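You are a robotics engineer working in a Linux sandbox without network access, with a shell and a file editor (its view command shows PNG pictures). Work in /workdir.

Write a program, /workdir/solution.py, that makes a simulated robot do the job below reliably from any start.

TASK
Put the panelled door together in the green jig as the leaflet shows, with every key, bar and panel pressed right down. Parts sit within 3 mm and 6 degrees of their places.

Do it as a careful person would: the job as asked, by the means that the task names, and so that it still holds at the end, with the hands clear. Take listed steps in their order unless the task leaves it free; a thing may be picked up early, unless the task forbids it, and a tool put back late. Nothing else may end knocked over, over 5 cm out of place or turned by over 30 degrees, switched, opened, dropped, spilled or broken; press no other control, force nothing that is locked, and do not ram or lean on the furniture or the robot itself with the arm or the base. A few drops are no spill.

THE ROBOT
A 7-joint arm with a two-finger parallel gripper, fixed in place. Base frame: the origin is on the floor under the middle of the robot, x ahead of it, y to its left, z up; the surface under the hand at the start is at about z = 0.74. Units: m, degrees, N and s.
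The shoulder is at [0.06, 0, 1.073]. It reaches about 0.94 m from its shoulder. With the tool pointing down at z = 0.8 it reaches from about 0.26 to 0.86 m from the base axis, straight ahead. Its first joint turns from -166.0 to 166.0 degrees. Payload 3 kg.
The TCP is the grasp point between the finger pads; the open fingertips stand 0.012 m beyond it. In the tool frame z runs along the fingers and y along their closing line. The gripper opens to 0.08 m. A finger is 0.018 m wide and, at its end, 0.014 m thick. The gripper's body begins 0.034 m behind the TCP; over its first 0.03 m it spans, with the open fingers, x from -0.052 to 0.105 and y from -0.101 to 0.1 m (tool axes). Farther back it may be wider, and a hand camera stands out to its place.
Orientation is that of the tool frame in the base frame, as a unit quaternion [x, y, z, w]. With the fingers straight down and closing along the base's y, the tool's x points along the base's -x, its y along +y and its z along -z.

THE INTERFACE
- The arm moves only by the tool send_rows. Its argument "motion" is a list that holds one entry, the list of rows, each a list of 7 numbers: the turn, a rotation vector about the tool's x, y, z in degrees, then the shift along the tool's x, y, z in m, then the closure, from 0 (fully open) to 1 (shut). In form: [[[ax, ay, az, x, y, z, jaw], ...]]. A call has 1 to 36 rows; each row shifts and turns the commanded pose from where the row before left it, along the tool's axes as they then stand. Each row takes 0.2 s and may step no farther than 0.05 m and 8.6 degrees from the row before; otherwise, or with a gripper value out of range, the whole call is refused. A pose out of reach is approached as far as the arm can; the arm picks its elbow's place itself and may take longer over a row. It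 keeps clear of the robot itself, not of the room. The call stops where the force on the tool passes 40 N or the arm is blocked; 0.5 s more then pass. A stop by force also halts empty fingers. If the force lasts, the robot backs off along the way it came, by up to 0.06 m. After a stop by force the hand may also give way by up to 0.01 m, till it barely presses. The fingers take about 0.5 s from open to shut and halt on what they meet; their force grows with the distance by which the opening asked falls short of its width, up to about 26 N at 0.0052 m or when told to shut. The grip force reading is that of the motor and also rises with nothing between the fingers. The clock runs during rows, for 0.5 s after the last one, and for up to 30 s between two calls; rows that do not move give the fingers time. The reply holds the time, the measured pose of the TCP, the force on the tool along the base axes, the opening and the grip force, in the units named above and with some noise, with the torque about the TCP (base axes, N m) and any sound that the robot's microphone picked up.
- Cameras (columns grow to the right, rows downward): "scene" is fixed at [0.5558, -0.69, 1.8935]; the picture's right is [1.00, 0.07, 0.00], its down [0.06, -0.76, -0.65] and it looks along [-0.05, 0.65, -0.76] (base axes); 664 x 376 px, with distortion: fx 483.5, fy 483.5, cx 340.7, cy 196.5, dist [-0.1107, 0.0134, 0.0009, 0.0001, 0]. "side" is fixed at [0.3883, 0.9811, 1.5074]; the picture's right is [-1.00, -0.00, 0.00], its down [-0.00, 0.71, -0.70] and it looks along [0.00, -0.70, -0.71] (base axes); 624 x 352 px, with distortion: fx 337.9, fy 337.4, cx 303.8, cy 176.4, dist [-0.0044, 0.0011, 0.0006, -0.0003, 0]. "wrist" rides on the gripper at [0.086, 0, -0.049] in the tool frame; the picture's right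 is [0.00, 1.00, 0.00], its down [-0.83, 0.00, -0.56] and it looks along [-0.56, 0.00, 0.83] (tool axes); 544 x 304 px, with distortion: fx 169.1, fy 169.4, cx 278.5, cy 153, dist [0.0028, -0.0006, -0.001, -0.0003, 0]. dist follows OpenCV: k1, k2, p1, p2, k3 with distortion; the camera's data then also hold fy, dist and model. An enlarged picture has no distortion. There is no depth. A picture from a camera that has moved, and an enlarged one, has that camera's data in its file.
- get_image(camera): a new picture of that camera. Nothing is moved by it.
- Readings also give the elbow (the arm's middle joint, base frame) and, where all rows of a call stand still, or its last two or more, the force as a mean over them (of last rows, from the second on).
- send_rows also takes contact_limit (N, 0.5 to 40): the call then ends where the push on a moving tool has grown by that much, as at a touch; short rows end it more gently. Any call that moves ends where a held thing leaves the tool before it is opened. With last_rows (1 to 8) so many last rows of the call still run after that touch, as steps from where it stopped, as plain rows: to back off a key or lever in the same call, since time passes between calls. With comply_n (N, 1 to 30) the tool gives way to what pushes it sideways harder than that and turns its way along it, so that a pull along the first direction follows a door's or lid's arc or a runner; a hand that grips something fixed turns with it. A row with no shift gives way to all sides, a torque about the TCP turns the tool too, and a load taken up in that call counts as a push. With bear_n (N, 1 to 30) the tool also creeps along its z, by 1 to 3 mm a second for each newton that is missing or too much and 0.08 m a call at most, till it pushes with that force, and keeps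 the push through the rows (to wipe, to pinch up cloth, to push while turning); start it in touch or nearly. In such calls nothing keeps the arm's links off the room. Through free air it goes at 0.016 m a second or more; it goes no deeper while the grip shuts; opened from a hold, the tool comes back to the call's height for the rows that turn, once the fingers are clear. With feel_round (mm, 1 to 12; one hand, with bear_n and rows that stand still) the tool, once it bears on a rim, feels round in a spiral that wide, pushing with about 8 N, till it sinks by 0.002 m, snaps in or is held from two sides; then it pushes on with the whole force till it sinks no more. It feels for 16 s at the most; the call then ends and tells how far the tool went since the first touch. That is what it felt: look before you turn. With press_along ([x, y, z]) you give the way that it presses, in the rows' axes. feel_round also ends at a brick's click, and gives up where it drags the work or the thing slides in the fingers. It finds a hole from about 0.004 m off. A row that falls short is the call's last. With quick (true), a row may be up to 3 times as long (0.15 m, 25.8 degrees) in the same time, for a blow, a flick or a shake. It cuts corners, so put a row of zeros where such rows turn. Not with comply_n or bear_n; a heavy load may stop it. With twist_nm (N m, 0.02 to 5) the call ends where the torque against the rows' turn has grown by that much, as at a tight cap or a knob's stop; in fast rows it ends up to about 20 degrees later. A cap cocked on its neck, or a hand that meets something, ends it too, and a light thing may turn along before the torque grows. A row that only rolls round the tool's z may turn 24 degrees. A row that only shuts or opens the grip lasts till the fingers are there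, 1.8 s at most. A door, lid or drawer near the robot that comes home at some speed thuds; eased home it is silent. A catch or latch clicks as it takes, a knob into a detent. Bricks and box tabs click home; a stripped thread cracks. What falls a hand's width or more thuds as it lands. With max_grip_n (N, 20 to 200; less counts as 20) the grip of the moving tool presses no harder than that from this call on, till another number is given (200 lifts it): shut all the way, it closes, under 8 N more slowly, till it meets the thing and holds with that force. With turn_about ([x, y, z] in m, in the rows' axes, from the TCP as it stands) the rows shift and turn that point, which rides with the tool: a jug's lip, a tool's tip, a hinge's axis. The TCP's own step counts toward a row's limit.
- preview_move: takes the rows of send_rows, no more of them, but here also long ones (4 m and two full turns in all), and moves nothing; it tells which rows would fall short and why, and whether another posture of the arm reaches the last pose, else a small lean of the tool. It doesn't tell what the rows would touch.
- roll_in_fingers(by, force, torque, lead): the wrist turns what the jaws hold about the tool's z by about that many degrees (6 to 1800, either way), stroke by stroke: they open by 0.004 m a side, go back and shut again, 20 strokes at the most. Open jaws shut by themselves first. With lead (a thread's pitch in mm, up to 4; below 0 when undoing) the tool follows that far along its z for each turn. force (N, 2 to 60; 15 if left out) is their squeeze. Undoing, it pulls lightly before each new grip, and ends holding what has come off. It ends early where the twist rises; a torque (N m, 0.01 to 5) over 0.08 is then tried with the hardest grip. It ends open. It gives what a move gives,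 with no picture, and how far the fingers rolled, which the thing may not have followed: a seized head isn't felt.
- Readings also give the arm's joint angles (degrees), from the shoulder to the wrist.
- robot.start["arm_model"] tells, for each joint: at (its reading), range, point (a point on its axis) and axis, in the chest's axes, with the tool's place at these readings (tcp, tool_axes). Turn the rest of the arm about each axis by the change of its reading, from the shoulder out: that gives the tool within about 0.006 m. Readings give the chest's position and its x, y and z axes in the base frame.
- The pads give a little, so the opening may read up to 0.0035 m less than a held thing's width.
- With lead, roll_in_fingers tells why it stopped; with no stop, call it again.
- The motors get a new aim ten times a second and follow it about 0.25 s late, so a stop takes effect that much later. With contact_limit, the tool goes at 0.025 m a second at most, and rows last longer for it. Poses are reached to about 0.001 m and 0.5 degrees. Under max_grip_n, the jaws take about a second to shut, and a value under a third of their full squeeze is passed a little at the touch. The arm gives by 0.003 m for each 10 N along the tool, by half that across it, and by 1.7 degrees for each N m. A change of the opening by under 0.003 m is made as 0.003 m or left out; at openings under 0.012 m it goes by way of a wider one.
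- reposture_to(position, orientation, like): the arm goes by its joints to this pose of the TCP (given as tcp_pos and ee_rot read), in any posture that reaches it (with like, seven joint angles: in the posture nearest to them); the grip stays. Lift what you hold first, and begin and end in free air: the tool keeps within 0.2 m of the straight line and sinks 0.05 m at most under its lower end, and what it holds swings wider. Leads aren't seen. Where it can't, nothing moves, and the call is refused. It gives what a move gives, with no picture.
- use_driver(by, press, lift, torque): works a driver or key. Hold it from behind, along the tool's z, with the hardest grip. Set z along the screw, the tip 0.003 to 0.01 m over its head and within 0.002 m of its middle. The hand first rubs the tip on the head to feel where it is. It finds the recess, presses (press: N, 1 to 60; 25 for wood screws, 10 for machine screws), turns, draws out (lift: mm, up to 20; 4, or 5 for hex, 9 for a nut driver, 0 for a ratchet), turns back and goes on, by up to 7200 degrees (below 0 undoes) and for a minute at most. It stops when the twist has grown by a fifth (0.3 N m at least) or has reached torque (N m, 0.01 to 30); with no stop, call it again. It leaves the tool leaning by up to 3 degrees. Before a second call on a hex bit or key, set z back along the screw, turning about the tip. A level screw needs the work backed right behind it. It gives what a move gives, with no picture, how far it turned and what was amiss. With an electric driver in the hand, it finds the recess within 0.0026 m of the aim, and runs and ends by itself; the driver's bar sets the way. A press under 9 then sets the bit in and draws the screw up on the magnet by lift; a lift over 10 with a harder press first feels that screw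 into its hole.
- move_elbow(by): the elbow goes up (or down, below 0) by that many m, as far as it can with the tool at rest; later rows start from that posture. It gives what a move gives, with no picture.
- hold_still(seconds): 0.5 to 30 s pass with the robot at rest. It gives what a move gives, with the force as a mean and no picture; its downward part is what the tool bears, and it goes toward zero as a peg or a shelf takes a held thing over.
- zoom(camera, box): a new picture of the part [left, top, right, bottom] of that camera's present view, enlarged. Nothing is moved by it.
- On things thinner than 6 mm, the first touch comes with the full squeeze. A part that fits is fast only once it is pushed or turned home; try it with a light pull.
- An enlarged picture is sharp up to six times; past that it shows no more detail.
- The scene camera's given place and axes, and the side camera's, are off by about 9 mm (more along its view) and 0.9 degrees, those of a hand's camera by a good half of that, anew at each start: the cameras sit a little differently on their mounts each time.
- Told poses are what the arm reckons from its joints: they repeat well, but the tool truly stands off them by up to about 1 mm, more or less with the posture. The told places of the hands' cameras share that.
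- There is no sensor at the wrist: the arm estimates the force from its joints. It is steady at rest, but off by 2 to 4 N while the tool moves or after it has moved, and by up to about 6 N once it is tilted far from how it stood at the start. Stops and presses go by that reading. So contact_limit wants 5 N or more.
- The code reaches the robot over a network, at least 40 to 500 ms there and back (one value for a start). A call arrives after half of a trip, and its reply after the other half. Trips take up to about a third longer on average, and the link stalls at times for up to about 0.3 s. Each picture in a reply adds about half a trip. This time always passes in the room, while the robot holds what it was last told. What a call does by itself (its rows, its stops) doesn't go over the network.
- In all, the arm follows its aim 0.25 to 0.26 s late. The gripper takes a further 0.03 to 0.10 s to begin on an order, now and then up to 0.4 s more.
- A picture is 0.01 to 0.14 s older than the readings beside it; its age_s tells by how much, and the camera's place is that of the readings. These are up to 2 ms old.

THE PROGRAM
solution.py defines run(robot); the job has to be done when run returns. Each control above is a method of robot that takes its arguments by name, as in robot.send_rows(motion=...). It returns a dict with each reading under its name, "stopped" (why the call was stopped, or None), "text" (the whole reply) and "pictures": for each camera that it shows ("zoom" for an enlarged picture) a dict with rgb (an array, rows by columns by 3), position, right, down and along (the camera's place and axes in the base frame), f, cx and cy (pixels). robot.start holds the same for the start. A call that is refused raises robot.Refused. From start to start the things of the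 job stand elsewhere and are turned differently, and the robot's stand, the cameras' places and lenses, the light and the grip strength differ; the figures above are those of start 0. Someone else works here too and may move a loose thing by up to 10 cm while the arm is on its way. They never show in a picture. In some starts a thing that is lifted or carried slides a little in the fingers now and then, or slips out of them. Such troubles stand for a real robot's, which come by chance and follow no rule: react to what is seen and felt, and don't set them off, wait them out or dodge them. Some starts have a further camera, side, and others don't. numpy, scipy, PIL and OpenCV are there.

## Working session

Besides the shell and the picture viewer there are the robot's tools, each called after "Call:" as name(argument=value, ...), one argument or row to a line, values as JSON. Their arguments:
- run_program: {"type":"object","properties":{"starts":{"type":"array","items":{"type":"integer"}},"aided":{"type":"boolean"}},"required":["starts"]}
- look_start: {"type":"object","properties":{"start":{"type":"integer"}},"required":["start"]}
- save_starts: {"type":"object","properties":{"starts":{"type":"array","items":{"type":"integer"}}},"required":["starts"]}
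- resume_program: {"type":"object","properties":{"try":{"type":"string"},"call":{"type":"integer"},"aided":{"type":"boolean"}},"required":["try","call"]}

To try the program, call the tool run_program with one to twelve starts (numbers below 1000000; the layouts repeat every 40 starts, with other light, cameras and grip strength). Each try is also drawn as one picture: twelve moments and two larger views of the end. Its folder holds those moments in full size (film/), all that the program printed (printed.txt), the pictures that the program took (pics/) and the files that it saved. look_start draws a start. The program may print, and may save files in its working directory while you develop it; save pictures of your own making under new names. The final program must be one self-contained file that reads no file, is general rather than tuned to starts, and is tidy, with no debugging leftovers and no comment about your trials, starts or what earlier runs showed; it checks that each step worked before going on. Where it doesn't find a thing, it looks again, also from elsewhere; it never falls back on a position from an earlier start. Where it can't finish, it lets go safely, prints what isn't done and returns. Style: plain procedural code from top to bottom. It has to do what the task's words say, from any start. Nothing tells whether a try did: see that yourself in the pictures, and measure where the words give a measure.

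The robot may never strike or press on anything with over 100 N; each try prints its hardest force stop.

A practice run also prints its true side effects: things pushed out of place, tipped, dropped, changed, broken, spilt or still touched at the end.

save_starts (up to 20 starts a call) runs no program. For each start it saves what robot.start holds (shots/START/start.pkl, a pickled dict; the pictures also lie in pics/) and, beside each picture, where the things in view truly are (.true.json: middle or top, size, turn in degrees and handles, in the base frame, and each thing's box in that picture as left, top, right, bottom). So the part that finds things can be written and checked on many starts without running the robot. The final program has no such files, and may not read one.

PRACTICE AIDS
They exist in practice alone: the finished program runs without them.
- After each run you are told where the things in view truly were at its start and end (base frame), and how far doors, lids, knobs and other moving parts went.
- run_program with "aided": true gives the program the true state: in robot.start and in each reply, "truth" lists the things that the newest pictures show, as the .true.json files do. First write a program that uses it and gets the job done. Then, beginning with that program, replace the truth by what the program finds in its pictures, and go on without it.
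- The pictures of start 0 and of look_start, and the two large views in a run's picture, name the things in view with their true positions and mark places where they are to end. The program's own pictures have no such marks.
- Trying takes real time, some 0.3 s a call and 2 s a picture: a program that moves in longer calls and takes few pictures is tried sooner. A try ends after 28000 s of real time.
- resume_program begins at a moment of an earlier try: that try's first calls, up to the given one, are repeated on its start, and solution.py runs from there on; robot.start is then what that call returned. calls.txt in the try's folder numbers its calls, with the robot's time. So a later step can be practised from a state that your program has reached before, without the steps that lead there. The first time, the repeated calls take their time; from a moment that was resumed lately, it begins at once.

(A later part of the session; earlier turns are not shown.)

```bash
cd /workdir && cat src/30_arm.py src/40_vision.py src/45_travel.py
```

```text
# ---------------------------------------------------------------- the arm

def note(reply):
    """Keeps the readings of a reply."""
    T = np.eye(4)
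    T[:3, :3] = Rotation.from_quat(reply['ee_rot']).as_matrix()
    T[:3, 3] = np.array(reply['tcp_pos']) * 1000
    arm.update(tool=T, joints=np.array(reply['joint angles']), opening=reply['opening'] * 1000,
               force=np.array(reply['contact_force']), stopped=reply['stopped'], text=reply['text'])


def hand(at, yaw, tilt=0.0):
    """The tool pointing down, with its camera looking along yaw; a tilt makes it look more steeply."""
    return pose(at, yaw) @ turn((0, 180 + tilt, 0))


def forward(joints):
    """The tool's pose and its Jacobian (per radian) at these joint angles."""
    model = arm['model']
    turns = Rotation.from_rotvec(model['axis'] * (joints - model['at'])[:, None], degrees=True).as_matrix()
    R, t, axes, points = np.eye(3), model['chest'], [], []
    for Q, axis, point in zip(turns, model['axis'], model['point']):
        axes.append(R @ axis)
        points.append(R @ point + t)
        R, t = R @ Q, t + R @ (point - Q @ point)
    T = np.eye(4)
    T[:3, :3], T[:3, 3] = R @ model['tool_axes'], R @ model['tcp'] + t
    return T, np.hstack([np.cross(axes, T[:3, 3] - points), axes]).T


def solve_joints(T, joints, fixed):
    """Joint angles near these, with one of them kept fixed, that give a tool pose; None if there are none."""
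    free, scale = np.arange(7) != fixed, np.array([1, 1, 1, 300, 300, 300])
    for _ in range(25):
        now, jacobian = forward(joints)
        error = scale * np.r_[T[:3, 3] - now[:3, 3], Rotation.from_matrix(T[:3, :3] @ now[:3, :3].T).as_rotvec()]
        if np.linalg.norm(error) < 0.3:
            return joints
        J = jacobian[:, free] * scale[:, None]
        step = np.degrees(np.linalg.solve(J.T @ J + 30 * np.eye(6), J.T @ error))
        joints[free] += step * min(1, 25 / np.abs(step).max())
    return None


def posture(T):
    """Joint angles that reach a tool pose, or None. The elbow is upright; only for near poses may the forearm roll."""
    bearing, (low, high) = bearing_of(T[:3, 3]), arm['model']['range'].T
    roll = bearing - np.degrees(np.arctan2(-T[0, 1], T[1, 1]))
    seeds = [((0, 15, 0, 115, 0, 55, 0), 2)]
    if np.linalg.norm(T[:2, 3] - 200 * T[:2, 2] - arm['model']['shoulder']) < 350:
        seeds += [((-0.15 * a, 20, 0.25 * a, 155, a, -14, -0.9 * a), 4) for a in (145, -145, 155, -155, 125, -125)]
    for seed, fixed in seeds:
        joints = np.array(seed, float)
        joints[0] += bearing
        joints[6] = (joints[6] + roll + 225) % 360 - 225
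        joints = solve_joints(T, joints, fixed)
        if joints is not None and (joints > low + 4).all() and (joints < high - 4).all() and joints[3] > 33:
            return joints
    return None


def bearing_of(point):
    """The heading from the shoulder to a point."""
    return np.degrees(np.arctan2(*(point[:2] - arm['model']['shoulder'])[::-1]))


def rows_between(start, end, step):
    """Rows that take the tool along a straight line."""
    move = untwist(inv(start) @ end)
    count = int(max(1, np.ceil(np.linalg.norm(move[:3]) / step), np.ceil(np.linalg.norm(move[3:]) / 6)))
    return [[*(move[3:] / count), *(turn(-move[3:] * k / count)[:3, :3] @ move[:3] / count / 1000), arm['jaw']]
            for k in range(count)]


def send(rows, **options):
    for first in range(0, len(rows), 36):
        motion = [[[float(v) for v in row] for row in rows[first:first + 36]]]
        note(arm['robot'].send_rows(motion=motion, **options))
        if arm['stopped']:
            break


def still(count):
    return [[0, 0, 0, 0, 0, 0, arm['jaw']]] * count


def move(T, step=25.0, rest=0):
    """Takes the tool straight to a pose and rests for some rows; tells whether it got there."""
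    send(rows_between(arm['aim'], T, step) + still(rest))
    arrived = not arm['stopped'] and np.linalg.norm(arm['tool'][:3, 3] - T[:3, 3]) < 3
    arm['aim'] = T if arrived else arm['tool']
    return arrived


def jaws(opening):
    arm['jaw'] = 1 - opening / 80
    send(still(1))


def swing(T, joints, splits=2):
    """Takes the arm by its joints to a pose, in shorter swings if need be; tells whether it got there."""
    try:
        note(arm['robot'].reposture_to(position=(T[:3, 3] / 1000).tolist(), like=joints.tolist(),
                                       orientation=Rotation.from_matrix(T[:3, :3]).as_quat().tolist()))
    except arm['robot'].Refused:
        halfway = (arm['joints'] + joints) / 2
        return splits > 0 and swing(forward(halfway)[0], halfway, splits - 1) and swing(T, joints, splits - 1)
    arrived = not arm['stopped'] and np.linalg.norm(arm['tool'][:3, 3] - T[:3, 3]) < 3
    arm['aim'] = T if arrived else arm['tool']
    return arrived


def wake(robot):
    start = robot.start
    model = start['arm_model']
    arm.update(robot=robot, jaw=0.0, load=None, width=0.0, offset=np.zeros(3), model={
        'at': np.array(model['at']), 'range': np.array(model['range']), 'axis': unit(np.array(model['axis'])),
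        'point': np.array(model['point']) * 1000, 'tcp': np.array(model['tcp']) * 1000,
        'tool_axes': np.array(model['tool_axes']).T, 'chest': np.array(start['chest position']) * 1000})
    arm['model']['shoulder'] = (arm['model']['chest'] + arm['model']['point'][0])[:2]
    note(start)
    arm['aim'] = arm['tool']
    arm['mount'] = arm['told mount'] = inv(arm['tool']) @ told_pose(start['pictures']['wrist'])



# ---------------------------------------------------------------- pictures

def told_pose(shot):
    T = pose(np.array(shot['position']) * 1000)
    T[:3, :3] = Rotation.from_matrix(np.array([shot['right'], shot['down'], shot['along']]).T).as_matrix()
    return T


def take(camera, points=None, most=4.0):
    """A new view, enlarged round the points (wrist camera only) by no more than most."""
    whole = arm['robot'].start['pictures'][camera]
    size = np.array(whole['rgb'].shape[1::-1])
    middle, span = size / 2, size
    if points is not None:
        lens = {'eye': arm['tool'] @ arm['mount'], 'f': whole['f'], 'centre': (whole['cx'], whole['cy'])}
        pixels = np.clip(project(lens, points), 0, size)
        span = size * np.clip(((np.ptp(pixels, axis=0) + 12) / size).max(), 1 / most, 1)
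        middle = np.clip((pixels.min(0) + pixels.max(0)) / 2, span / 2, size - span / 2)
    box = np.r_[middle - span / 2, middle + span / 2].round().astype(int).tolist()
    shot = arm['robot'].zoom(camera=camera, box=box)['pictures']['zoom']
    view = {'image': shot['rgb'].astype(np.float32), 'f': shot['f'], 'centre': np.array([shot['cx'], shot['cy']]) - 0.5,
            'told': told_pose(shot), 'eye': told_pose(shot), 'fingers': []}
    if camera == 'wrist':
        view.update(reading=arm['tool'], opening=arm['opening'])
        mount_view(view)
    dbg_view(view)  #dev
    return view


def mount_view(view):
    """Works out where the tool, the camera and the fingers truly were."""
    view['tool'] = pose(-arm['offset']) @ view['told'] @ inv(arm['told mount'])
    view['eye'] = view['tool'] @ arm['mount']
    view['fingers'] = fingers_at(view['tool'], view['opening'])


def fingers_at(tool, opening):
    return [(world['models']['finger'], tool @ pose(yaw=a) @ pose((0, opening / 2, 0))) for a in (0, 180)]


def bodies_of(parts):
    return [(world['models'][name], T) for name, T in parts]


def centre_of(name, T):
    model = world['models'][name]
    return apply(T, (model['low'] + model['high']) / 2)


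def project(view, points):
    q = apply(inv(view['eye']), points)
    return q[..., :2] / np.maximum(q[..., 2:], 1) * view['f'] + view['centre']


def in_picture(view, pixels, margin=0):
    return ((pixels > margin) & (pixels < np.array(view['image'].shape[1::-1]) - 1 - margin)).all(-1)


def sample(image, pixels, how=cv2.INTER_LINEAR):
    """The image's values at a two-dimensional array of pixels."""
    pixels = np.clip(pixels, -9, 9999).astype(np.float32)
    return cv2.remap(image, pixels[..., 0], pixels[..., 1], how, borderMode=cv2.BORDER_REPLICATE)


def grid(frame, half, step, z=0.0):
    """Points of a square grid in a frame's plane, rows along its y."""
    x, y = np.meshgrid(*2 * [np.arange(-half, half + step / 2, step)])
    return apply(frame, np.stack([x, y, 0 * x + z], -1))


# ---------------------------------------------------------------- fitting models to edges

def edges_of(view, model, T, others):
    """The edge points of a body that a view shows: their numbers, pixels and normals in the picture."""
    points = apply(T, model['points'])
    pixels = project(view, points)
    shown = np.flatnonzero(in_picture(view, pixels, 3))
    shown = shown[~hidden(points[shown], view['eye'][:3, 3], [(model, T)] + others + view['fingers'])]
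    along = project(view, points[shown] + model['ways'][shown] @ T[:3, :3].T) - pixels[shown]
    return shown, pixels[shown], along[:, ::-1] * (-1, 1)


def outline(view, model, T, others, apart):
    """Numbers and weights of the edge points that lie clear of the next edge by some pixels."""
    shown, pixels, normals = edges_of(view, model, T, others)
    if len(shown) < 3:
        return shown, np.zeros(len(shown))
    length = np.linalg.norm(normals, axis=1) * model['spacing']
    weights = np.minimum(length / 3, 1)
    if apart:
        near = [(m, S) for m, S in others + view['fingers'] if gap_between(model, T, m, S) < 30]
        for m, S in near:
            weights *= ~inside(m, apply(inv(S) @ T, model['points'][shown]), 1.2)
        crowd = np.vstack([pixels] + [edges_of(view, m, S, [(model, T)])[1] for m, S in near])
        offsets = crowd[cKDTree(crowd).query(pixels, min(16, len(crowd)))[1]] - pixels[:, None]
        across = np.abs((offsets * unit(normals)[:, None]).sum(-1))
        along = np.abs((offsets * unit(normals)[:, None, ::-1] * (1, -1)).sum(-1))
        weights *= np.where(((across > 0.4) & (across < apart) & (along < 1 + 0.6 * length[:, None])).any(1), 0.1, 1)
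    return shown, weights


def gap_between(model, T, other, S):
    local = apply(inv(S) @ T, model['points'][::5])
    return np.linalg.norm(np.maximum(0, np.maximum(other['low'] - local, local - other['high'])), axis=1).min()


def edge_offsets(view, points, ways, reach):
    """For each point: how far across its edge the picture has one, how clear that is, and the pixels per mm."""
    pixels = project(view, points)
    along = unit(project(view, points + 0.1 * ways) - pixels)
    normals = along[:, ::-1] * (-1, 1)
    steps = np.arange(-reach - 2, reach + 3)
    line = pixels[:, None] + steps[:, None] * normals[:, None]
    profile = sum(sample(view['image'], line + side * along[:, None], cv2.INTER_CUBIC) for side in (-1.5, 0, 1.5)) / 3
    slope = np.linalg.norm(profile[:, 2:] - profile[:, :-2], axis=-1) / 2
    clear = np.clip((slope[:, 1:-1] - 2) / (4 + 0.05 * profile[:, 2:-2].mean(-1)), 0, 2)
    clear *= (slope[:, 1:-1] >= slope[:, 2:]) & (slope[:, 1:-1] > slope[:, :-2]) & in_picture(view, line[:, 2:-2], 1)
    rows, best = np.arange(len(points)), (clear * np.exp(-2 * (steps[2:-2] / reach) ** 2)).argmax(1)
    a, b, c = (slope[rows, best + k] for k in range(3))
    offset = steps[best + 2] + np.clip(0.5 * (a - c) / np.minimum(a - 2 * b + c, -1e-6), -1, 1)
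    q = apply(inv(view['eye']), points)
    gain = np.c_[normals, -(normals * q[:, :2]).sum(1) / q[:, 2]] * view['f'] / q[:, 2:]
    return offset, np.minimum(clear[rows, best], 1), gain @ view['eye'][:3, :3].T


def edge_equations(view, model, T, seen, reach):
    """Edge points, with their pixels per mm, their offsets from the picture's edges and their weights."""
    shown, weights = seen
    points = apply(T, model['points'][shown])
    offset, clear, gain = edge_offsets(view, points, model['ways'][shown] @ T[:3, :3].T, max(reach, 3))
    return points, gain, offset, 0.3 * weights * clear / (1 + (offset / (0.3 * reach)) ** 2) ** 2


def agreement(views, name, T, others=()):
    """The share of a body's edges that the views bear out, lengthwise and crosswise edges counting alike."""
    model, agreed, total = world['models'][name], np.zeros(2), np.zeros(2)
    for view in views:
        shown, weights = outline(view, model, T, list(others), 2.0)
        if len(shown):
            ways = model['ways'][shown]
            offset, clear, _ = edge_offsets(view, apply(T, model['points'][shown]), ways @ T[:3, :3].T, 3)
            lengthwise = np.uint8(np.abs(ways[:, 0]) > 0.9)
            agreed += np.bincount(lengthwise, weights * clear * np.exp(-0.5 * (offset / 0.8) ** 2), 2)
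            total += np.bincount(lengthwise, weights, 2)
    return np.sqrt(np.prod((agreed + 2 * agreed.sum() / (total.sum() + 2)) / (total + 2)))


def jacobian_in(frame, points, gain):
    """How the offsets change with a twist given in a frame."""
    local = gain @ frame[:3, :3]
    return np.c_[local, np.radians(np.cross(apply(inv(frame), points), local))]


def correction(views, parts, frame, sigma, others=(), start=np.eye(4), reaches=(6, 4, 3, 2)):
    """The small motion, held back by sigma (a twist in the frame), that lays parts on the edges in the views."""
    stiffness, C = np.array(sigma, float) ** -2, start
    for reach in reaches:
        moved = [(model, C @ T) for model, T in bodies_of(parts)]
        seen = [(view, k, outline(view, *moved[k], moved[:k] + moved[k + 1:] + list(others), 2.5 * (reach <= 3)))
                for view in views for k in range(len(parts))]
        for _ in range(3):
            H, b = np.diag(stiffness), -stiffness * untwist(inv(frame) @ C @ frame)
            for view, k, edges in seen:
                if len(edges[0]):
                    points, gain, offset, weight = edge_equations(view, moved[k][0], C @ parts[k][1], edges, reach)
                    J = jacobian_in(frame, points, gain)
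                    H, b = H + J.T @ (J * weight[:, None]), b + J.T @ (weight * offset)
            C = frame @ twist(np.linalg.solve(H, b)) @ inv(frame) @ C
    return C


def fit(views, name, T, sigma, others=(), frame=None, prior=None, reaches=(6, 4, 3, 2)):
    """A body's pose refined from T, held near the prior, and how well the views agree with it."""
    prior = T if prior is None else prior
    frame = pose(centre_of(name, prior) - prior[:3, 3]) @ prior if frame is None else frame
    T = correction(views, [(name, prior)], frame, sigma, others, T @ inv(prior), reaches) @ prior
    return T, agreement(views, name, T, others)


def edge_maps(view, blur):
    """How clearly an edge of each of twelve directions runs through each pixel."""
    if ('maps', blur) not in view:
        image = cv2.GaussianBlur(view['image'], (0, 0), 0.8)
        gx, gy = (cv2.Sobel(image, -1, k, 1 - k, scale=1 / 8) for k in (1, 0))
        xx, xy, yy = (cv2.GaussianBlur((a * b).sum(-1), (0, 0), 1) for a, b in ((gx, gx), (gx, gy), (gy, gy)))
        level = xx + yy + (4 + 0.06 * image.mean(-1)) ** 2
        maps = [((xx - yy) * np.cos(a) + 2 * xy * np.sin(a)) / level for a in np.radians(np.arange(0, 360, 30))]
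        maps = [cv2.GaussianBlur((np.maximum(m, 0) ** 2).astype(np.float32), (0, 0), blur) for m in maps]
        view['maps', blur] = np.pad(maps, ((0, 0), (1, 1), (1, 1)))
    return view['maps', blur]


def search(views, name, T, spread, others=(), frame=None, step=2.5):
    """The pose within a spread (a twist in the frame) at which a body's edges match best."""
    model = world['models'][name]
    frame = pose(centre_of(name, T) - T[:3, 3]) @ T if frame is None else frame
    seen = [(v, *outline(v, model, T, list(others), 0)) for v in views]
    seen = [(v, shown[::1 + len(shown) // 250], w[::1 + len(shown) // 250]) for v, shown, w in seen if len(shown) > 5]
    if not seen:
        return T
    view, points = seen[0][0], apply(T, model['points'][seen[0][1]])
    ranges = []
    for axis, reach in zip(np.eye(6), spread):
        moved = project(view, apply(frame @ twist(axis) @ inv(frame), points)) - project(view, points)
        ranges.append(np.linspace(-reach, reach, 1 + 2 * int(np.ceil(reach * np.linalg.norm(moved, axis=1).mean() / step))))
    if np.prod([len(r) for r in ranges]) > 30000:
        T = search(views, name, T, spread, others, frame, 1.4 * step)
        return search(views, name, T, [np.ptp(r[:2]) * 0.9 for r in ranges], others, frame, step)
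    twists = np.stack(np.meshgrid(*ranges), -1).reshape(-1, 6)
    poses = np.tile(np.eye(4), (len(twists), 1, 1))
    poses[:, :3, :3], poses[:, :3, 3] = Rotation.from_rotvec(twists[:, 3:], degrees=True).as_matrix(), twists[:, :3]
    poses = frame @ poses @ inv(frame) @ T
    score = np.zeros(len(poses))
    for view, shown, weights in seen:
        maps = edge_maps(view, round(0.4 * step, 1))
        ends = np.c_[np.vstack([model['points'][shown], (model['points'] + model['ways'])[shown]]), np.ones(2 * len(shown))]
        for first in range(0, len(poses), 3000):
            q = (inv(view['eye']) @ poses[first:first + 3000])[:, :3].astype(np.float32) @ ends.T.astype(np.float32)
            (u, u2), (v, v2) = (np.split(q[:, k] / np.maximum(q[:, 2], 1) * view['f'], 2, 1) for k in (0, 1))
            way = np.round(np.arctan2(u2 - u, v - v2) * 12 / np.pi).astype(int) % 12
            column = np.clip(u + view['centre'][0] + 1.5, 0, maps.shape[2] - 1).astype(int)
            row = np.clip(v + view['centre'][1] + 1.5, 0, maps.shape[1] - 1).astype(int)
            score[first:first + 3000] += maps[way, row, column] @ weights
    return poses[score.argmax()]


# ---------------------------------------------------------------- moving about

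def swept_points(tool, opening=None, load=None):
    """Points on the hand, its fingers and what it holds."""
    bodies = [(world['models']['hand'], tool)] + fingers_at(tool, arm['opening'] if opening is None else opening)
    if load:
        bodies.append((world['models'][load[0]], tool @ load[1]))
    return np.vstack([apply(T, np.vstack([model['points'][::3]] + model['corners'])) for model, T in bodies])


def off_leaflet(points, margin):
    x, y, z = apply(inv(world['leaflet']), points).T
    return not ((np.abs(x) < 211 + margin) & (y < 300 + margin) & (z < margin)).any()


def raised(T, extra=0.0):
    """The pose lifted till the hand and its load are over everything on the table."""
    lowest = swept_points(T, load=arm['load'])[:, 2].min()
    return pose((0, 0, max(0.0, CLEAR_HEIGHT + extra - lowest))) @ T


def free_way(postures):
    """Whether the arm can go by its joints from each posture to the next, clear of the parts and the leaflet."""
    for a, b in zip(postures, postures[1:]):
        for share in np.linspace(0, 1, 3 + int(np.abs(b - a).max() / 5))[1:]:
            points = swept_points(forward(a + share * (b - a))[0], load=arm['load'])
            if points[:, 2].min() < CLEAR_HEIGHT - 6 or not off_leaflet(points, 6):
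                return False
    return True


def travel(T):
    """Takes the tool up, across and down to a pose; tells whether it got there."""
    for extra, detour in itertools.product((0, 12, 30, 70), (False, True)):
        start, end = raised(arm['aim'], extra), raised(T, extra)
        front = end.copy()
        front[:2, 3] = apply(world['jig'], (0, -50, 0))[:2]
        stops = [front, end] if detour else [end]
        postures = [posture(stop) for stop in stops]
        if any(joints is None for joints in postures):
            continue
        if start[2, 3] > arm['aim'][2, 3] + 1 and not move(start, 12) and arm['stopped']:
            return False
        if free_way([arm['joints']] + postures):
            return all(swing(*stop) for stop in zip(stops, postures)) and (end[2, 3] < T[2, 3] + 0.5 or move(T, 10))
    return False


def viewpoint(target, away, heading, slant):
    """The tool pose at which the camera has the target in the clear part of its picture, slant off the vertical."""
    tool = hand((0, 0, 0), heading)
    sight = apply(arm['mount'], unit(np.array([0, -0.2, 1])) * away) - arm['mount'][:3, 3]
    tool = hand((0, 0, 0), heading, np.degrees(np.arctan2(-sight[0], sight[2])) - slant)
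    return pose(target - apply(tool, arm['mount'][:3, 3] + sight)) @ tool


def view_of(target, points, stands, most=4.0):
    """A view from the first of the stands (distance, heading, slant) that the arm can take, or None."""
    for stand in stands:
        T = viewpoint(np.array(target), *stand)
        joints = posture(T)
        if joints is not None and abs(joints[2]) < 1 and np.allclose(raised(T), T) and travel(T):
            return take('wrist', points, most)
    return None
```

```bash
cd /workdir && cat src/50_jig.py src/60_find.py
```

```text
# ---------------------------------------------------------------- the jig and the hand camera

def best_matches(plan, pattern, yaws):
    """For each point of a plan view, how well a pattern matches at the best of the yaws, and that yaw."""
    scores = []
    for yaw in yaws:
        spin = cv2.getRotationMatrix2D((len(pattern) // 2,) * 2, -float(yaw), 1)
        scores.append(cv2.filter2D(plan, -1, cv2.warpAffine(pattern, spin, pattern.shape), borderType=cv2.BORDER_REPLICATE))
    return np.max(scores, 0), np.array(yaws)[np.argmax(scores, 0)]


def green_plate(view, middle, half):
    """The likeliest pose of the jig in a view, from its colour, and how well it matches."""
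    ground = grid(pose((*middle, JIG_HEIGHT)), half, 5)
    pixels = project(view, ground)
    r, g, b = np.log(sample(cv2.blur(view['image'], (3, 3)), pixels) + 8).transpose(2, 0, 1)
    green = np.clip((g - np.maximum(r - 0.05, b + 0.08)) / 0.1, 0, 1) * in_picture(view, pixels)
    local, model = grid(np.eye(4), 230, 5), world['models']['jig']
    bare = inside(model, local - (0, 0, 1)) & ~inside(model, local + (0, 0, 1))
    pattern = (2 * bare - 1.0 * inside(model, local - (0, 0, 1), 20)) / bare.sum()
    score, yaws = best_matches(green, pattern.astype(np.float32), range(0, 180, 2))
    J = pose(ground.reshape(-1, 3)[score.argmax()], yaws.flat[score.argmax()])
    return J @ pose(yaw=180 * (J[:2, 1] @ J[:2, 3] < 0)), score.max()


def sighting(view, T):
    """The jig as one view has it: the tool's pose, the jig's pose in the camera, and the weight of that."""
    model = world['models']['jig']
    points, gain, _, weight = edge_equations(view, model, T, outline(view, model, T, [], 2.5), 2)
    A = jacobian_in(T, points, gain)
    spread = np.linalg.inv(A.T @ (A * weight[:, None])) + np.diag([0.2] * 3 + [0.03] * 3) ** 2
    return view['tool'], inv(view['eye']) @ T, np.linalg.cholesky(np.linalg.inv(spread)).T


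def mount_misfit(x, J, sightings):
    J, mount = J @ twist(x[6:]), arm['told mount'] @ twist(x[:6])
    errors = [weight @ untwist(inv(tool @ mount @ seen) @ J) for tool, seen, weight in sightings]
    return np.hstack(errors + [x[:3] / 8, x[3:6], J[:2, 2] / 0.001])


def calibrate(views, J):
    """Finds the hand camera's true mount and the jig's pose from several views of the jig; None if they disagree."""
    turns = np.vstack([np.c_[np.eye(3), v['reading'][:3, :3]] for v in views] + [0.3 * np.eye(3, 6)])
    shifts = np.hstack([(v['told'] - v['reading'])[:3, 3] for v in views] + [np.zeros(3)])
    arm['offset'], place = np.split(np.linalg.lstsq(turns, shifts, rcond=None)[0], 2)
    arm['told mount'] = arm['mount'] = pose(place)
    arm['mount'][:3, :3] = Rotation.from_matrix([(inv(v['reading']) @ v['told'])[:3, :3] for v in views]).mean().as_matrix()
    for doubt in (24, 8, 3, 0):
        sightings = []
        for view in views:
            mount_view(view)
            T = search([view], 'jig', J, doubt * np.array([1, 1, 0.7, 0, 0, 0.12]), step=1.5 + doubt / 10)
            T, agreed = fit([view], 'jig', T, (3, 3, 3, 0.3, 0.3, 1), reaches=(6, 4, 3, 2) if doubt > 3 else (3, 2))
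            if agreed > 0.5:
                sightings.append(sighting(view, T))
        if len(sightings) < 3:
            return None
        best = least_squares(mount_misfit, np.zeros(12), args=(J, sightings), loss='soft_l1', f_scale=2)
        J, arm['mount'] = J @ twist(best.x[6:]), arm['told mount'] @ twist(best.x[:6])
    for view in views:
        mount_view(view)
    return J if len(sightings) > 3 and np.mean(best.fun ** 2) < 4 else None


def box_of(name, T, margin=0.0):
    """The corners of a box round a body."""
    model = world['models'][name]
    return apply(T, list(itertools.product(*zip(model['low'] - margin, model['high'] + margin))))


def set_jig(J):
    """Takes a pose for the jig, and keeps the room behind it free till the leaflet is found."""
    world.update(jig=J, leaflet=J @ pose((0, 160, TABLE_HEIGHT - JIG_HEIGHT)) @ turn((60, 0, 0)))


def find_jig():
    """Finds the jig and the leaflet, and calibrates the hand camera on the jig; tells whether that worked."""
    cameras = [camera for camera in ('scene', 'side') if camera in arm['robot'].start['pictures']]
    for attempt in range(4):
        J, match = green_plate(take(cameras[attempt % len(cameras)]), (400, 0), 800)
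        if match < 0.45:
            aside = hand((350, 300 * (-1) ** attempt, 1100), 0)
            swing(aside, posture(aside))
            continue
        set_jig(J)
        heading = yaw_of(J) + 90
        wide = view_of(J[:3, 3], None, itertools.product((390, 430, 350), (heading, bearing_of(J[:3, 3])), (8, 0, 18)))
        J, match = green_plate(wide, J[:2, 3], 300) if wide else (J, 0)
        if match < 0.45:
            continue
        set_jig(J)
        views = [view_of(J[:3, 3], box_of('jig', J, 15), itertools.product(aways, (heading + turned + 7 * attempt,), slants))
                 for turned, aways, slants in ((0, (270, 300, 330), (3, 13)), (0, (270, 300, 330), (32, 24, 16)),
                                               (90, (270, 300, 330), (24, 14, 4)), (-70, (270, 300, 330), (24, 14, 4)),
                                               (170, (270, 300, 330), (9, 18, 0)))]
        views = [view for view in views if view]
        J = calibrate(views, J) if len(views) > 3 else None
        if J is not None:
            set_jig(J)
            mount_view(wide)
            foot = J @ pose((0, 205, TABLE_HEIGHT - JIG_HEIGHT))
            T = search([wide], 'leaflet', foot @ turn((60, 0, 0)), (110, 60, 0, 0, 0, 14), frame=foot, step=3)
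            T, agreed = fit([wide] + views, 'leaflet', T, (9, 9, 1, 1, 0.2, 3), frame=foot, reaches=(8, 6, 4, 3))
            dbg('leaflet', (inv(J) @ T)[:3, 3], agreed, 'J', J[:3, 3], 'X', untwist(inv(arm['told mount']) @ arm['mount']))  #dev
            if agreed > 0.2:
                world['leaflet'] = T
            return True
    return False


# ---------------------------------------------------------------- finding the loose parts

def placed_parts():
    return [('jig', world['jig'])] + [(name, world['jig'] @ seat) for name, seat in world['placed']]


def fixed_parts():
    return placed_parts() + [('leaflet', world['leaflet'])]


def tint(view, name):
    """A picture in which the part's wood is brighter than table and mats."""
    return np.log(cv2.GaussianBlur(view['image'], (0, 0), 0.8) + 8) @ np.float32(KIT[name]['tint'])


def table_area(view, ground):
    """Which points of a plan view lie within the blue table top."""
    pixels = project(view, ground)
    r, g, b = np.log(sample(cv2.blur(view['image'], (5, 5)), pixels) + 8).transpose(2, 0, 1)
    seen = in_picture(view, pixels, 2)
    cool = cv2.erode(np.uint8(seen & (r - b < min(np.percentile((r - b)[seen], 10) + 0.15, 0.15))), np.ones((3, 3)))
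    area = np.zeros(seen.shape, np.uint8)
    if cool.any():
        cv2.fillConvexPoly(area, cv2.convexHull(cv2.findNonZero(cool)), 1)
    return seen & (cv2.dilate(area, np.ones((5, 5))) > 0)


def candidates(view, name, middle, known):
    """Level poses at which a view's colours suggest a part, best first, with their contrast."""
    model, step = world['models'][name], 2.0
    height = KIT[name]['face']
    ground = grid(pose((*middle[:2], MAT_HEIGHT + height)), 320, step)
    local = grid(np.eye(4), step * (model['high'][0] // step + 12), step, height - 0.1)
    body = inside(model, local)
    ring = cv2.dilate(np.uint8(body), np.ones((9, 9))) - cv2.dilate(np.uint8(body), np.ones((3, 3)))
    yaws = range(0, KIT[name]['symmetry'], int(np.clip(300 / model['high'][0], 2, 15)))
    score, yaws = best_matches(sample(tint(view, name), project(view, ground)),
                               np.float32(body / body.sum() - ring / ring.sum()), yaws)
    peaks = (score == cv2.dilate(score, np.ones((7, 7)))) & (score > 0.2) & table_area(view, ground)
    spots, score, yaws = ground[peaks], score[peaks], yaws[peaks]
    free = ~hidden(spots, view['eye'][:3, 3], bodies_of(known) + view['fingers'])
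    return [(pose(spots[k] - (0, 0, height), yaws[k]), score[k]) for k in np.argsort(-score) if free[k]]


def overlaps(name, T, parts):
    core = apply(T, world['models'][name]['core'])
    return any(inside(m, apply(inv(S), core)).mean() > 0.15 for m, S in bodies_of(parts)
               if np.linalg.norm(S[:3, 3] - T[:3, 3]) < m['high'][0] + world['models'][name]['high'][0] + 50)


def parts_in(view, names, middle):
    """The loose parts of these kinds that a wide view shows."""
    found = []
    for name in names:
        missing = KIT[name]['count'] - sum(n == name for n, _ in world['placed'])
        known, tried, rated = fixed_parts() + found, [], []
        for T, contrast in candidates(view, name, middle, known) if missing else []:
            if len(tried) > missing + 3 or overlaps(name, T, known + tried):
                continue
            agreed = 1.0
            if name != 'key':
                turns = (0, 180) if KIT[name]['symmetry'] == 360 else (0,)
                starts = [search([view], name, T @ pose(yaw=a), (14, 7, 0, 0, 0, 3), step=1.3) for a in turns]
                T, agreed = max((fit([view], name, S, (3, 3, 3, 3, 2, 3), bodies_of(known), reaches=(3, 2)) for S in starts),
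                                key=lambda f: f[1])
            tried.append((name, T))
            rated.append((agreed, contrast, T))
        rated.sort(key=lambda r: -r[0] * r[1])
        dbg('rated', name, ' '.join('%.2f/%.2f' % r[:2] for r in rated))  #dev
        for agreed, contrast, T in rated:
            if missing and agreed > (0.25 if 'bar' in name else 0.45) and contrast > 0.4 and not overlaps(name, T, fixed_parts() + found):
                found.append((name, T))
                missing -= 1
    return found


def survey(name):
    """Looks over the table, from one place after another, till a part of this kind shows."""
    left = name in ('stile', 'rail', 'key')
    side, kinds = (-1, list(KIT)[:3]) if left else (1, list(KIT)[3:])
    spots = [(360 * side, -10), (450 * side, 70), (280 * side, -110), (0, 0), (-360 * side, -10)]
    for x, y in spots:
        middle = apply(world['jig'], (x, y, 0))
        heading = bearing_of(middle)
        view = view_of(middle, grid(pose(middle, yaw_of(world['jig'])), 210, 420).reshape(-1, 3),
                       itertools.product((430, 390), (heading, heading + 180), (5, 15, 25)))
        if view:
            found = parts_in(view, kinds, middle)
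            dbg_draw(view, found)  #dev
            found.sort(key=lambda part: np.linalg.norm(part[1][:2, 3]))
            world['loose'] = found + [(n, T) for n, T in world['loose'] if n not in kinds]
            if any(n == name for n, _ in found):
                return


def about_centre(name, T, degrees):
    """A pose turned about the part's centre, by a rotation vector in its own frame."""
    centre = centre_of(name, np.eye(4))
    return T @ pose(centre) @ turn(degrees) @ pose(-centre)


def best_pose(views, name, guess, others):
    """The pose near a guess that explains the views best, however the part lies, and how well it does."""
    size = world['models'][name]['high'][0]
    spread = np.array([10, 10, 12, 0, 0, np.clip(400 / size, 4, 15)])
    starts = [[guess]]
    if name == 'key':
        level = pose(centre_of(name, guess)) @ pose(-centre_of(name, np.eye(4)))
        starts += [[about_centre(name, level @ pose(yaw=yaw), lie) for yaw in range(0, 180, 30)]
                   for lie in ((0, 0, 0), (90, 0, 0), (0, 90, 0))]

    def refined(T, spread, step):
        frame = pose(centre_of(name, T), yaw_of(T))
        T = search(views, name, T, spread, others, frame, step)
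        T = search(views, name, T, np.minimum(spread, (2, 2, 2, 5, 60 / size, 60 / size)), others, frame, step / 2)
        return fit(views, name, T, (3, 3, 3, 5, 5, 5), others)

    fits = []
    for group in starts:
        fits = sorted(fits + [refined(T, spread, 6) for T in group], key=lambda f: -f[1])
        if fits[0][1] > 0.66:
            return fits[0]
    leaning = (*spread[:3] / 2, 30, np.clip(1200 / size, 10, 30), spread[5])
    for T in [guess] * (name != 'key') + [T for T, _ in fits[:4]]:
        fits = sorted(fits + [refined(T, leaning, 6)], key=lambda f: -f[1])
        if fits[0][1] > 0.66:
            break
    return fits[0]


def examine(name, guess, others):
    """The exact pose of a part that lies near the guess, from close views; None if it isn't there."""
    centre, views = centre_of(name, guess), []
    heading, away = bearing_of(centre), 130 + 0.7 * world['models'][name]['high'][0]
    for turned in (-35, 35):
        stands = itertools.product((away, away + 40), heading + turned * np.array([1, 4, 2.5, 0]), (25, 12, 35))
        view = view_of(centre, box_of(name, guess, 24), stands)
        views += [view] if view else []
    if not views:
        return None
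    T, agreed = best_pose(views, name, guess, bodies_of(others))
    dbg('examine', name, T[:3, 3], lean_of(T), agreed)  #dev
    for view in views: dbg_draw(view, [(name, T)])  #dev
    world['views'] = views
    if name == 'key' and world['spots']:
        # A key's two ends look alike; one that has toppled off the mat lies with its top outward.
        outward = unit(centre - np.mean(world['spots'], 0))
        T = T if T[:3, 2] @ (guess[:3, 2] + 0.5 * outward) > 0 else about_centre(name, T, (180, 0, 0))
    return T if agreed > 0.42 else None
```

```bash
cd /workdir && cat src/65_plan.py
```

```text
# ---------------------------------------------------------------- choosing grips

def lowered(T, by):
    return pose((0, 0, -by)) @ T


def corners_of(name, T):
    return apply(T, np.vstack(world['models'][name]['corners']))


def levelled(T):
    """The pose turned the least way that lays it flat on one of its faces."""
    k = np.abs(T[2, :3]).argmax()
    axis = np.cross(T[:3, k] * np.sign(T[2, k]), (0, 0, 1))
    return pose(T[:3, 3]) @ turn(unit(axis) * np.degrees(np.arcsin(np.linalg.norm(axis)))) @ pose(-T[:3, 3]) @ T


def upright(T):
    return lean_of(T) < 40


def approach(tool):
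    """The steepest way up on which the open fingers slide along what is between them."""
    return unit(np.array([0, 0, 1]) - tool[:3, 1] * tool[2, 1])


def room_round(tool, opening, parts):
    """How near the hand and its fingers come to any of the parts."""
    hand_bodies = [(world['models']['hand'], tool)] + fingers_at(tool, opening)
    points = [apply(T, np.vstack([model['points'], model['core']])) for model, T in bodies_of(parts)]
    points = np.vstack(points + [np.zeros((1, 3))])
    points = points[np.linalg.norm(points - tool[:3, 3], axis=1) < 200]
    return min(distance(model, apply(inv(T), points)).min(initial=99) for model, T in hand_bodies)


def can_stand(tool, opening, parts):
    """Whether the arm reaches a pose, with the hand clear of the table, the leaflet and the parts."""
    return (corners_of('hand', tool)[:, 2].min() > MAT_HEIGHT + 2 and off_leaflet(swept_points(tool, opening), 8)
            and posture(tool) is not None and room_round(tool, opening, parts) > 0.3)


def plan_fitting(name, T, seat, others):
    """A grip (the tool in the part's frame) that serves both where the part lies and in its seat.

    Gives the grip, the width between the fingers, the play beside them and the seat, or None."""
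    kit = KIT[name]
    for play in (10, 5) if upright(T) else ():
        plans = []
        for (x, y, heading), flip in itertools.product(kit['grips'], (0, 180)):
            grip = hand((x, y, kit['tips'] + 12), heading + flip)
            if can_stand(T @ grip, kit['width'] + play, others):
                for yaw in range(0, 360, kit['symmetry']):
                    put = lowered(world['jig'] @ seat @ pose(yaw=yaw) @ grip, -kit['drop'])
                    if can_stand(put, kit['width'] + 4, placed_parts()):
                        rolls = posture(T @ grip)[6] + 30, posture(put)[6] + 30
                        cost = np.abs(rolls).max() + 0.3 * np.ptp(rolls) + 9 * abs(x) + x
                        plans.append((cost, grip, kit['width'], play, seat @ pose(yaw=yaw)))
        if plans:
            return min(plans, key=lambda plan: plan[0])[1:]
    return None


def lifting_grips(name, T, tilts):
    """Grips, with their widths, by which a part can be lifted however it lies; tilted ones lean on the side away from the camera."""
    model, kit = world['models'][name], KIT[name]
    size = model['high'] - model['low']
    widths = {0: kit['width'], 1: kit['width']} if 'panel' in name else {k: size[k] for k in range(3) if size[k] < 45}
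    for tilt, (k, width), sign in itertools.product(tilts, widths.items(), (1, -1)):
        if abs(T[2, k]) < 0.6:
            frame = pose(centre_of(name, T))
            frame[:3, 1] = sign * T[:3, k]
            frame[:3, 2] = approach(frame)
            frame[:3, 0] = np.cross(frame[:3, 1], frame[:3, 2])
            x, _, z = apply(inv(frame), corners_of(name, T)).T
            tips = max(z.min() + 2.5, z.max() - size[2] + kit['tips'])
            lift = 12 * np.cos(np.radians(tilt)) + 9.5 * np.sin(np.radians(abs(tilt)))
            shift = min(0.7 * x.max(), 9) * (tilt > 30)
            yield inv(T) @ frame @ hand((shift, 0, tips + lift), 0, tilt), width


def tipping_grips(name, T, others):
    """Grips from which a turn of the hand raises a fallen part's top end."""
    for grip, width in lifting_grips(name, T, (46, 42)):
        if (T[2, 2] < -0.7 or grip[2, 2] < -0.4) and can_stand(T @ grip, width + 8, others):
            yield grip, width


def resting_places(name, T, others):
    """Poses of the same lean as T on spots where other parts lay before, and that are free now."""
    spots = sorted(world['spots'], key=lambda spot: abs(np.linalg.norm(spot[:2] - arm['model']['shoulder']) - 540)
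                   + 0.2 * np.linalg.norm(spot - T[:3, 3]))
    reach = world['models'][name]['high'][0] + 30
    for spot in spots:
        if all(distance(model, apply(inv(S), spot + (0, 0, 8))) > reach for model, S in bodies_of(others)):
            for yaw in (0, 45, -45, 90, -90, 135, -135, 180):
                S = pose(yaw=yaw) @ T
                yield pose(spot - (*centre_of(name, S)[:2], corners_of(name, S)[:, 2].min())) @ S


def plan_shifting(name, T, seat, others):
    """A move that stands up a fallen part, or lays a part where it is handier.

    Gives the grip, the width between the fingers, the play beside them and the part's next pose, or None."""
    flat = levelled(T)
    for grip, width in tipping_grips(name, T, others) if not upright(T) else ():
        for angle in (84, 78, 72):
            for S in resting_places(name, flat @ grip @ turn((0, -angle, 0)) @ inv(grip), others):
                if can_stand(S @ grip, width + 14, others):
                    return grip, width, 8, S
    for play in (8, 4):
        for grip, width in lifting_grips(name, T, (0, 15, -15, 25, 35, 41, 46)):
            if can_stand(T @ grip, width + play, others):
                for S in resting_places(name, flat, others):
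                    if can_stand(S @ grip, width + 14, others) and (
                            plan_fitting(name, S, seat, others) if upright(S) else any(tipping_grips(name, S, others))):
                        return grip, width, play, S
    return None
```

```bash
cd /workdir && cat src/70_handle.py src/90_run.py dev/tail_dbg.py
```

```text
# ---------------------------------------------------------------- picking up and putting down

def steer(goal, heights, within=0.25):
    """Stops at one height after another over a goal, making up for how the tool stands off, till it is right over it."""
    bias = np.zeros(4)
    for count, height in enumerate(heights):
        spot = lowered(goal, -height)
        if not move(pose(spot[:3, 3] + bias[:3], bias[3]) @ pose(-spot[:3, 3]) @ spot, 5, 2):
            return False
        error = np.r_[(arm['tool'] - spot)[:2, 3], 0, yaw_of(arm['tool'] @ inv(spot))]
        dbg('steer', error)  #dev
        if count and np.abs(error).max() < within:
            break
        bias -= 0.7 * error
    return True


def feel_down(by, limit, step, up=(0, 0, 1)):
    """Lowers the tool till it has gone so far or meets with so much force; tells whether it met it."""
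    T = pose(-by * np.array(up)) @ arm['aim']
    send(rows_between(arm['aim'], T, step), contact_limit=limit)
    arm['aim'] = arm['tool'] if arm['stopped'] else T
    dbg('feel', by, 'short', arm['tool'][2, 3] - T[2, 3], arm['force'], str(arm['stopped'])[:40])  #dev
    return bool(arm['stopped'])


def pick_up(name, T, grip, width, play, others):
    """Takes a part by the grip after a last look; tells whether it is in the hand."""
    up = approach(T @ grip)
    fingertips = min(apply(S, model['corners'][0])[:, 2].min() for model, S in fingers_at(T @ grip, width))
    rise = corners_of(name, T)[:, 2].max() - fingertips + 8 if name in ('key', 'oak panel', 'walnut panel') else 19
    jaws(width + 30)
    if not travel(raised(pose(rise * up) @ T @ grip)):
        return False
    view = take('wrist', box_of(name, T, 8), 5)
    T, _ = fit(world['views'] + [view], name, T, (1, 1, 1, 2, 2, 2), bodies_of(others))
    agreed = agreement([view], name, T, bodies_of(others))
    dbg('last look', T[:3, 3], lean_of(T), agreed); dbg_draw(view, [(name, T)])  #dev
    if agreed < 0.25:
        return False
    T = levelled(T) if np.abs(T[2, :3]).max() > np.cos(np.radians(3)) else T
    arm['jaw'] = 1 - (width + play) / 80
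    if not steer(pose((rise - 4) * up) @ T @ grip, (3, 0)):
        return False
    feel_down(rise - 4, 8, 3, up)
    if arm['tool'][2, 3] < (T @ grip)[2, 3] + 6.5:
        jaws(0)
    dbg('grip', arm['opening'], untwist(inv(T @ grip) @ arm['tool']), arm['force'])  #dev
    if arm['jaw'] < 1 or abs(arm['opening'] - width + 1) > 2.5:
        let_go(width + play)
        return False
    held = inv(arm['tool']) @ T
    arm['load'] = (name, pose((0, (inv(grip) - held)[1, 3], 0)) @ held)
    arm['width'] = width
    if abs(corners_of(name, levelled(T))[:, 2].min() - MAT_HEIGHT) < 3 and lean_of(T) < 1:
        world['spots'].append(T[:3, 3])
    return True


def let_go(opening):
    jaws(opening)
    arm['load'] = None
    move(pose(15 * approach(arm['aim'])) @ arm['aim'], 5)


def holding():
    return arm['load'] is not None and arm['opening'] > arm['width'] - 5


def look_at_load(points=(), others=()):
    """Finds out how the held part sits in the fingers now; gives the view, or None if the part isn't seen there."""
    if not holding():
        return None
    name, held = arm['load']
    view = take('wrist', np.vstack([box_of(name, arm['tool'] @ held, 9), *points]), 5)
    T, tool, others = view['tool'] @ held, view['tool'], bodies_of(others)
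    loose = np.array([5, 1, 5, 1, 5, 1])
    starts = [T, search([view], name, T, (7, 0, 7, 0, 12, 0), others, tool)]
    found, agreed = max((fit([view], name, S, loose, others, tool, T) for S in starts), key=lambda f: f[1])
    slid = np.abs(untwist(inv(tool) @ found @ inv(held))) > (1.2, 9, 1.2, 9, 2, 9)
    sigma = np.where(slid, loose, (0.5, 0.5, 0.4, 0.5, 0.7, 0.7))
    dbg('load free', agreed, untwist(inv(tool) @ found @ inv(held)))  #dev
    found, agreed = fit([view], name, found, sigma, others, tool, T, (3, 2))
    dbg('load', agreed, untwist(inv(tool) @ found @ inv(held))); dbg_draw(view, [(name, found)])  #dev
    if agreed < 0.2:
        return None
    arm['load'] = (name, inv(tool) @ found)
    return view


def put_down(S):
    """Sets the held part down in a pose; tells whether that worked."""
    goal = S @ inv(arm['load'][1])
    if not travel(raised(goal)):
        return False
    look_at_load()
    if not holding():
        return False
    name, held = arm['load']
    goal = lowered(goal, corners_of(name, goal @ held)[:, 2].min() - corners_of(name, S)[:, 2].min())
    feel_down(arm['aim'][2, 3] - goal[2, 3] - 5, 8, 5) or feel_down(6.5, 6, 1.2)
    rested = holding()
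    let_go(arm['width'] + 14)
    return rested


def put_aside(others):
    """Frees the hand: the held part goes to a free spot, or else straight down."""
    name, held = arm['load']
    for S in resting_places(name, levelled(arm['tool'] @ held), others):
        if can_stand(S @ inv(held), arm['width'] + 14, others):
            put_down(S)
            break
    if holding():
        feel_down(120, 7, 2.5)
        let_go(arm['width'] + 8)


# ---------------------------------------------------------------- putting in

def roomiest(name, seat):
    """The pose near a seat that leaves a part the most room to its neighbours as they really sit."""
    if name in ('stile', 'rail'):
        return seat
    points = world['models'][name]['points']
    points = points[points[:, 2] < 6] + (0, 0, 2.5)
    points = points[np.min([distance(m, apply(inv(S) @ seat, points)) for m, S in bodies_of(world['placed'])], 0) < 2]

    def squeeze(x):
        moved = apply(seat @ pose((x[0], x[1], 0), x[2]), points)
        gaps = np.min([distance(m, apply(inv(S), moved)) for m, S in bodies_of(world['placed'])], 0)
        return np.r_[np.exp(-gaps), 0.3 * x]

    x = least_squares(squeeze, np.zeros(3), bounds=(-1, 1)).x
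    dbg('roomiest', x)  #dev
    return seat @ pose((x[0], x[1], 0), x[2])


def line_up(name, seat):
    """Looks at the held part and the door under it; gives the pose of the seat as seen from here, or None."""
    target = world['jig'] @ seat
    view = look_at_load(box_of(name, target, 15), placed_parts())
    if view is None:
        return None
    load = bodies_of([(name, view['tool'] @ arm['load'][1])])
    C = correction([view], placed_parts(), target, (0.3, 0.3, 0.2, 0.03, 0.03, 0.06), load, reaches=(4, 3, 2))
    dbg('door', untwist(inv(target) @ C @ target)); dbg_draw(view, [(name, load[0][1])] + [(n, C @ S) for n, S in placed_parts()])  #dev
    return C @ target


def feel_round():
    """Bears on the held part and lets the robot feel round for the opening under it."""
    down = -arm['tool'][2, :3]
    send(still(2), bear_n=14, feel_round=3, press_along=down.tolist())
    dbg('feel round', arm['tool'][:3, 3] - arm['aim'][:3, 3], arm['force'], arm['stopped'], arm['text'][-330:])  #dev
    arm['aim'] = arm['tool']


def put_in(name, seat):
    """Lowers the held part into its seat and lets go of it there; tells whether it went in."""
    kit, seat = KIT[name], roomiest(name, seat)
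    target = world['jig'] @ seat
    if not travel(raised(target @ inv(arm['load'][1]))) or not look_at_load():
        return False
    for attempt in range(4):
        if not move(lowered(target @ inv(arm['load'][1]), -kit['entry'] - 6), 5, 2):
            return False
        target = line_up(name, seat)
        if target is None:
            return False
        goal = target @ inv(arm['load'][1])
        outward = pose(-1.3 * target[:3, 1] * (name == 'rail'))
        steer(lowered(outward @ goal, -kit['entry']), (4.5, 3, 2, 3, 2))
        if name == 'rail' and not feel_down(arm['tool'][2, 3] - goal[2, 3] - 12.5, 8, 1.5):
            steer(goal, (12, 11.5, 11))
        bottom = goal[2, 3] + kit['drop']
        feel_down(arm['tool'][2, 3] - bottom + (0 if kit['drop'] else 1.5), 20, 1.5)
        if holding() and arm['tool'][2, 3] > goal[2, 3] + kit['entry'] - 3:
            feel_round()
        dbg('left', arm['tool'][2, 3] - goal[2, 3], untwist(inv(goal) @ arm['tool']))  #dev
        view = look_at_load(box_of(name, target, 5), placed_parts())
        if not holding():
            return False
        off = box_of(name, (view or arm)['tool'] @ arm['load'][1]) - box_of(name, target)
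        dbg('off', np.abs(off).max(0))  #dev
        if off[:, 2].max() < kit['entry'] - 3.5 and np.abs(off[::2, :2]).max() < 2.5:
            let_go(kit['width'] + 6)
            return True
        move(lowered(arm['aim'], -kit['entry'] - 4), 4)
    return False


def press(name, seat):
    """Presses a part down with the shut fingers; tells whether it sits right down."""
    height, proud = world['models'][name]['high'][2], []
    heading = yaw_of(arm['aim'] @ turn((0, 180, 0)))
    for x in KIT[name]['presses']:
        top = hand(apply(world['jig'] @ seat, (x, 0, height + 12)), heading)
        above = lowered(top, -KIT[name]['entry'] - 2)
        move(lowered(arm['aim'], min(0, arm['aim'][2, 3] - above[2, 3])), 8)
        arm['jaw'] = 1.0
        if not move(above, 15, 3):
            return False
        feel_down(KIT[name]['entry'] + 16, 30, 1.8)
        proud.append(arm['tool'][2, 3] - top[2, 3])
        move(above, 8)
    dbg('press', np.array(proud))  #dev
    return np.abs(proud).max() < 1.3


def check_door():
    """Looks at the door, notes how its parts sit and gives for each how well it is seen there."""
    J = world['jig']
    view = view_of(J[:3, 3], box_of('jig', J, 5), itertools.product((230, 270), yaw_of(J) + np.array([90, -90]), (8, 18)))
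    if view is None:
        return [1.0] * len(world['placed'])
    J = correction([view], [('jig', J)], J, (0.3, 0.3, 0.2, 0.03, 0.03, 0.06), bodies_of(placed_parts()[1:]), reaches=(3, 2)) @ J
    seen = []
    for k, (name, seat) in enumerate(world['placed']):
        others = bodies_of([('jig', J)] + [(n, J @ S) for n, S in world['placed'] if S is not seat])
        T, agreed = fit([view], name, J @ seat, (0.5, 0.5, 0.01, 0.01, 0.01, 0.5), others, reaches=(3, 2))
        if agreed > 0.3:
            world['placed'][k] = (name, inv(J) @ T)
        seen.append(agreed)
    dbg('door', np.array(seen), 'last', untwist(inv(J @ seat) @ T)); dbg_draw(view, placed_parts())  #dev
    return seen


# ---------------------------------------------------------------- the job

def fetch_and_fit(name, seat):
    """One round of work on a step: moves a part into the seat, or nearer to that; tells whether it is in."""
    dbg_snap()  #dev
    if not any(n == name for n, _ in world['loose']):
        survey(name)
    part = next((p for p in world['loose'] if p[0] == name), None)
    if part is None:
        return False
    world['loose'] = [p for p in world['loose'] if p is not part]
    others = placed_parts() + world['loose']
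    T = examine(name, part[1], others)
    if T is None:
        world['loose'] = []
        return False
    fitting = plan_fitting(name, T, seat, others)
    plan = fitting or plan_shifting(name, T, seat, others)
    dbg('plan', 'fit' if fitting else 'shift' if plan else None, plan and untwist(plan[0]), plan and plan[1:3])  #dev
    if plan is None:
        world['loose'].append((name, T))
        return False
    grip, width, play, S = plan
    if not pick_up(name, T, grip, width, play, others):
        world['loose'] = []
        return False
    if fitting and put_in(name, S):
        pressed = press(name, S)
        world['placed'].append((name, S))
        if check_door()[-1] > 0.25 and pressed:
            return True
        world['placed'].pop()
        world['loose'].insert(0, (name, world['jig'] @ S))
    elif not fitting and put_down(S):
        world['loose'].insert(0, (name, levelled(S)))
    else:
        if holding():
            put_aside(others)
        arm['load'], world['loose'] = None, []
    return False


def run(robot):
    wake(robot)
    world.update(models=kit_models(), placed=[], loose=[], spots=[])
    if not find_jig():
        print('Not done: the jig was not found.')
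        return
    assemble()


def assemble():
    for name, at, yaw in STEPS[len(world['placed']):]:
        dbg('=====', name, at)  #dev
        if not any(fetch_and_fit(name, pose(at, yaw)) for _ in range(8)):
            print('Not done:', name)
            break
    move(raised(arm['aim'], 60))


import pickle, time, traceback
np.set_printoptions(suppress=True, linewidth=200, precision=2)
DBG = {'views': [], 'draws': [], 'log': [], 'file': None, 't0': time.time()}
def dbg(*a):
    line = ' '.join('%.2f' % x if isinstance(x, float) else str(x) for x in a)
    DBG['file'].write('%d|v%d ' % (len(DBG['log']), len(DBG['views']) - 1) + line + '\n'); DBG['file'].flush()
def dbg_view(v):
    v['n'] = len(DBG['views']); DBG['views'].append(v)
def dbg_draw(v, parts):
    DBG['draws'].append((v['n'], [(n, T.copy()) for n, T in parts]))
def dbg_snap():
    import copy
    n = DBG.get('base', 0) + sum(not isinstance(o, str) for _, _, o in DBG['log'])
    DBG.setdefault('snaps', {})[n] = copy.deepcopy(({k: x for k, x in world.items() if k not in ('models', 'views')}, {k: x for k, x in arm.items() if k != 'robot'}))
    dbg('-- call', n)
def resume(robot, name, n):
    D = pickle.load(open('/workdir/runs/%s/dbg.pkl' % name, 'rb')); DBG['base'] = n
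    w, a = D['snaps'][n]; robot.start = D['start']
    world.update(w, models=kit_models()); arm.update(a, robot=robot)
class Rec:
    def __init__(s, r): s.r = r; s.start = r.start; s.Refused = r.Refused
    def __getattr__(s, k):
        def f(**a):
            try: o = getattr(s.r, k)(**a)
            except s.r.Refused as e:
                DBG['log'].append((k, a, str(e))); dbg('REFUSED', k, str(e)[:200]); raise
            DBG['log'].append((k, a, o))
            if o.get('stopped') and 'contact_limit' not in a: dbg('STOP', k, o['stopped'])
            for w in ('thud', 'sound', 'heard', 'left the'):
                if w in o.get('text', ''): dbg('TEXT', [l for l in o['text'].split('\n') if w in l]); break
            return o
        return f
main = run
def run(robot):
    DBG['file'] = open('dbg.txt', 'w')
    try: main(Rec(robot))
    except Exception: dbg(traceback.format_exc()); print(traceback.format_exc()[-600:])
    V = [{k: (x.astype(np.uint8) if k == 'image' else x) for k, x in v.items() if isinstance(k, str) and k != 'fingers'} for v in DBG['views']]
    pickle.dump(dict(views=V, snaps=DBG.get('snaps'), draws=DBG['draws'], log=DBG['log'], start=robot.start, world={k: x for k, x in world.items() if k not in ('models', 'views')},
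                     arm={k: x for k, x in arm.items() if k != 'robot'}), open('dbg.pkl', 'wb'))
    print('real', int(time.time() - DBG['t0']), 's; calls', len(DBG['log']), 'views', len(V), 'placed', len(world.get('placed', [])))
```

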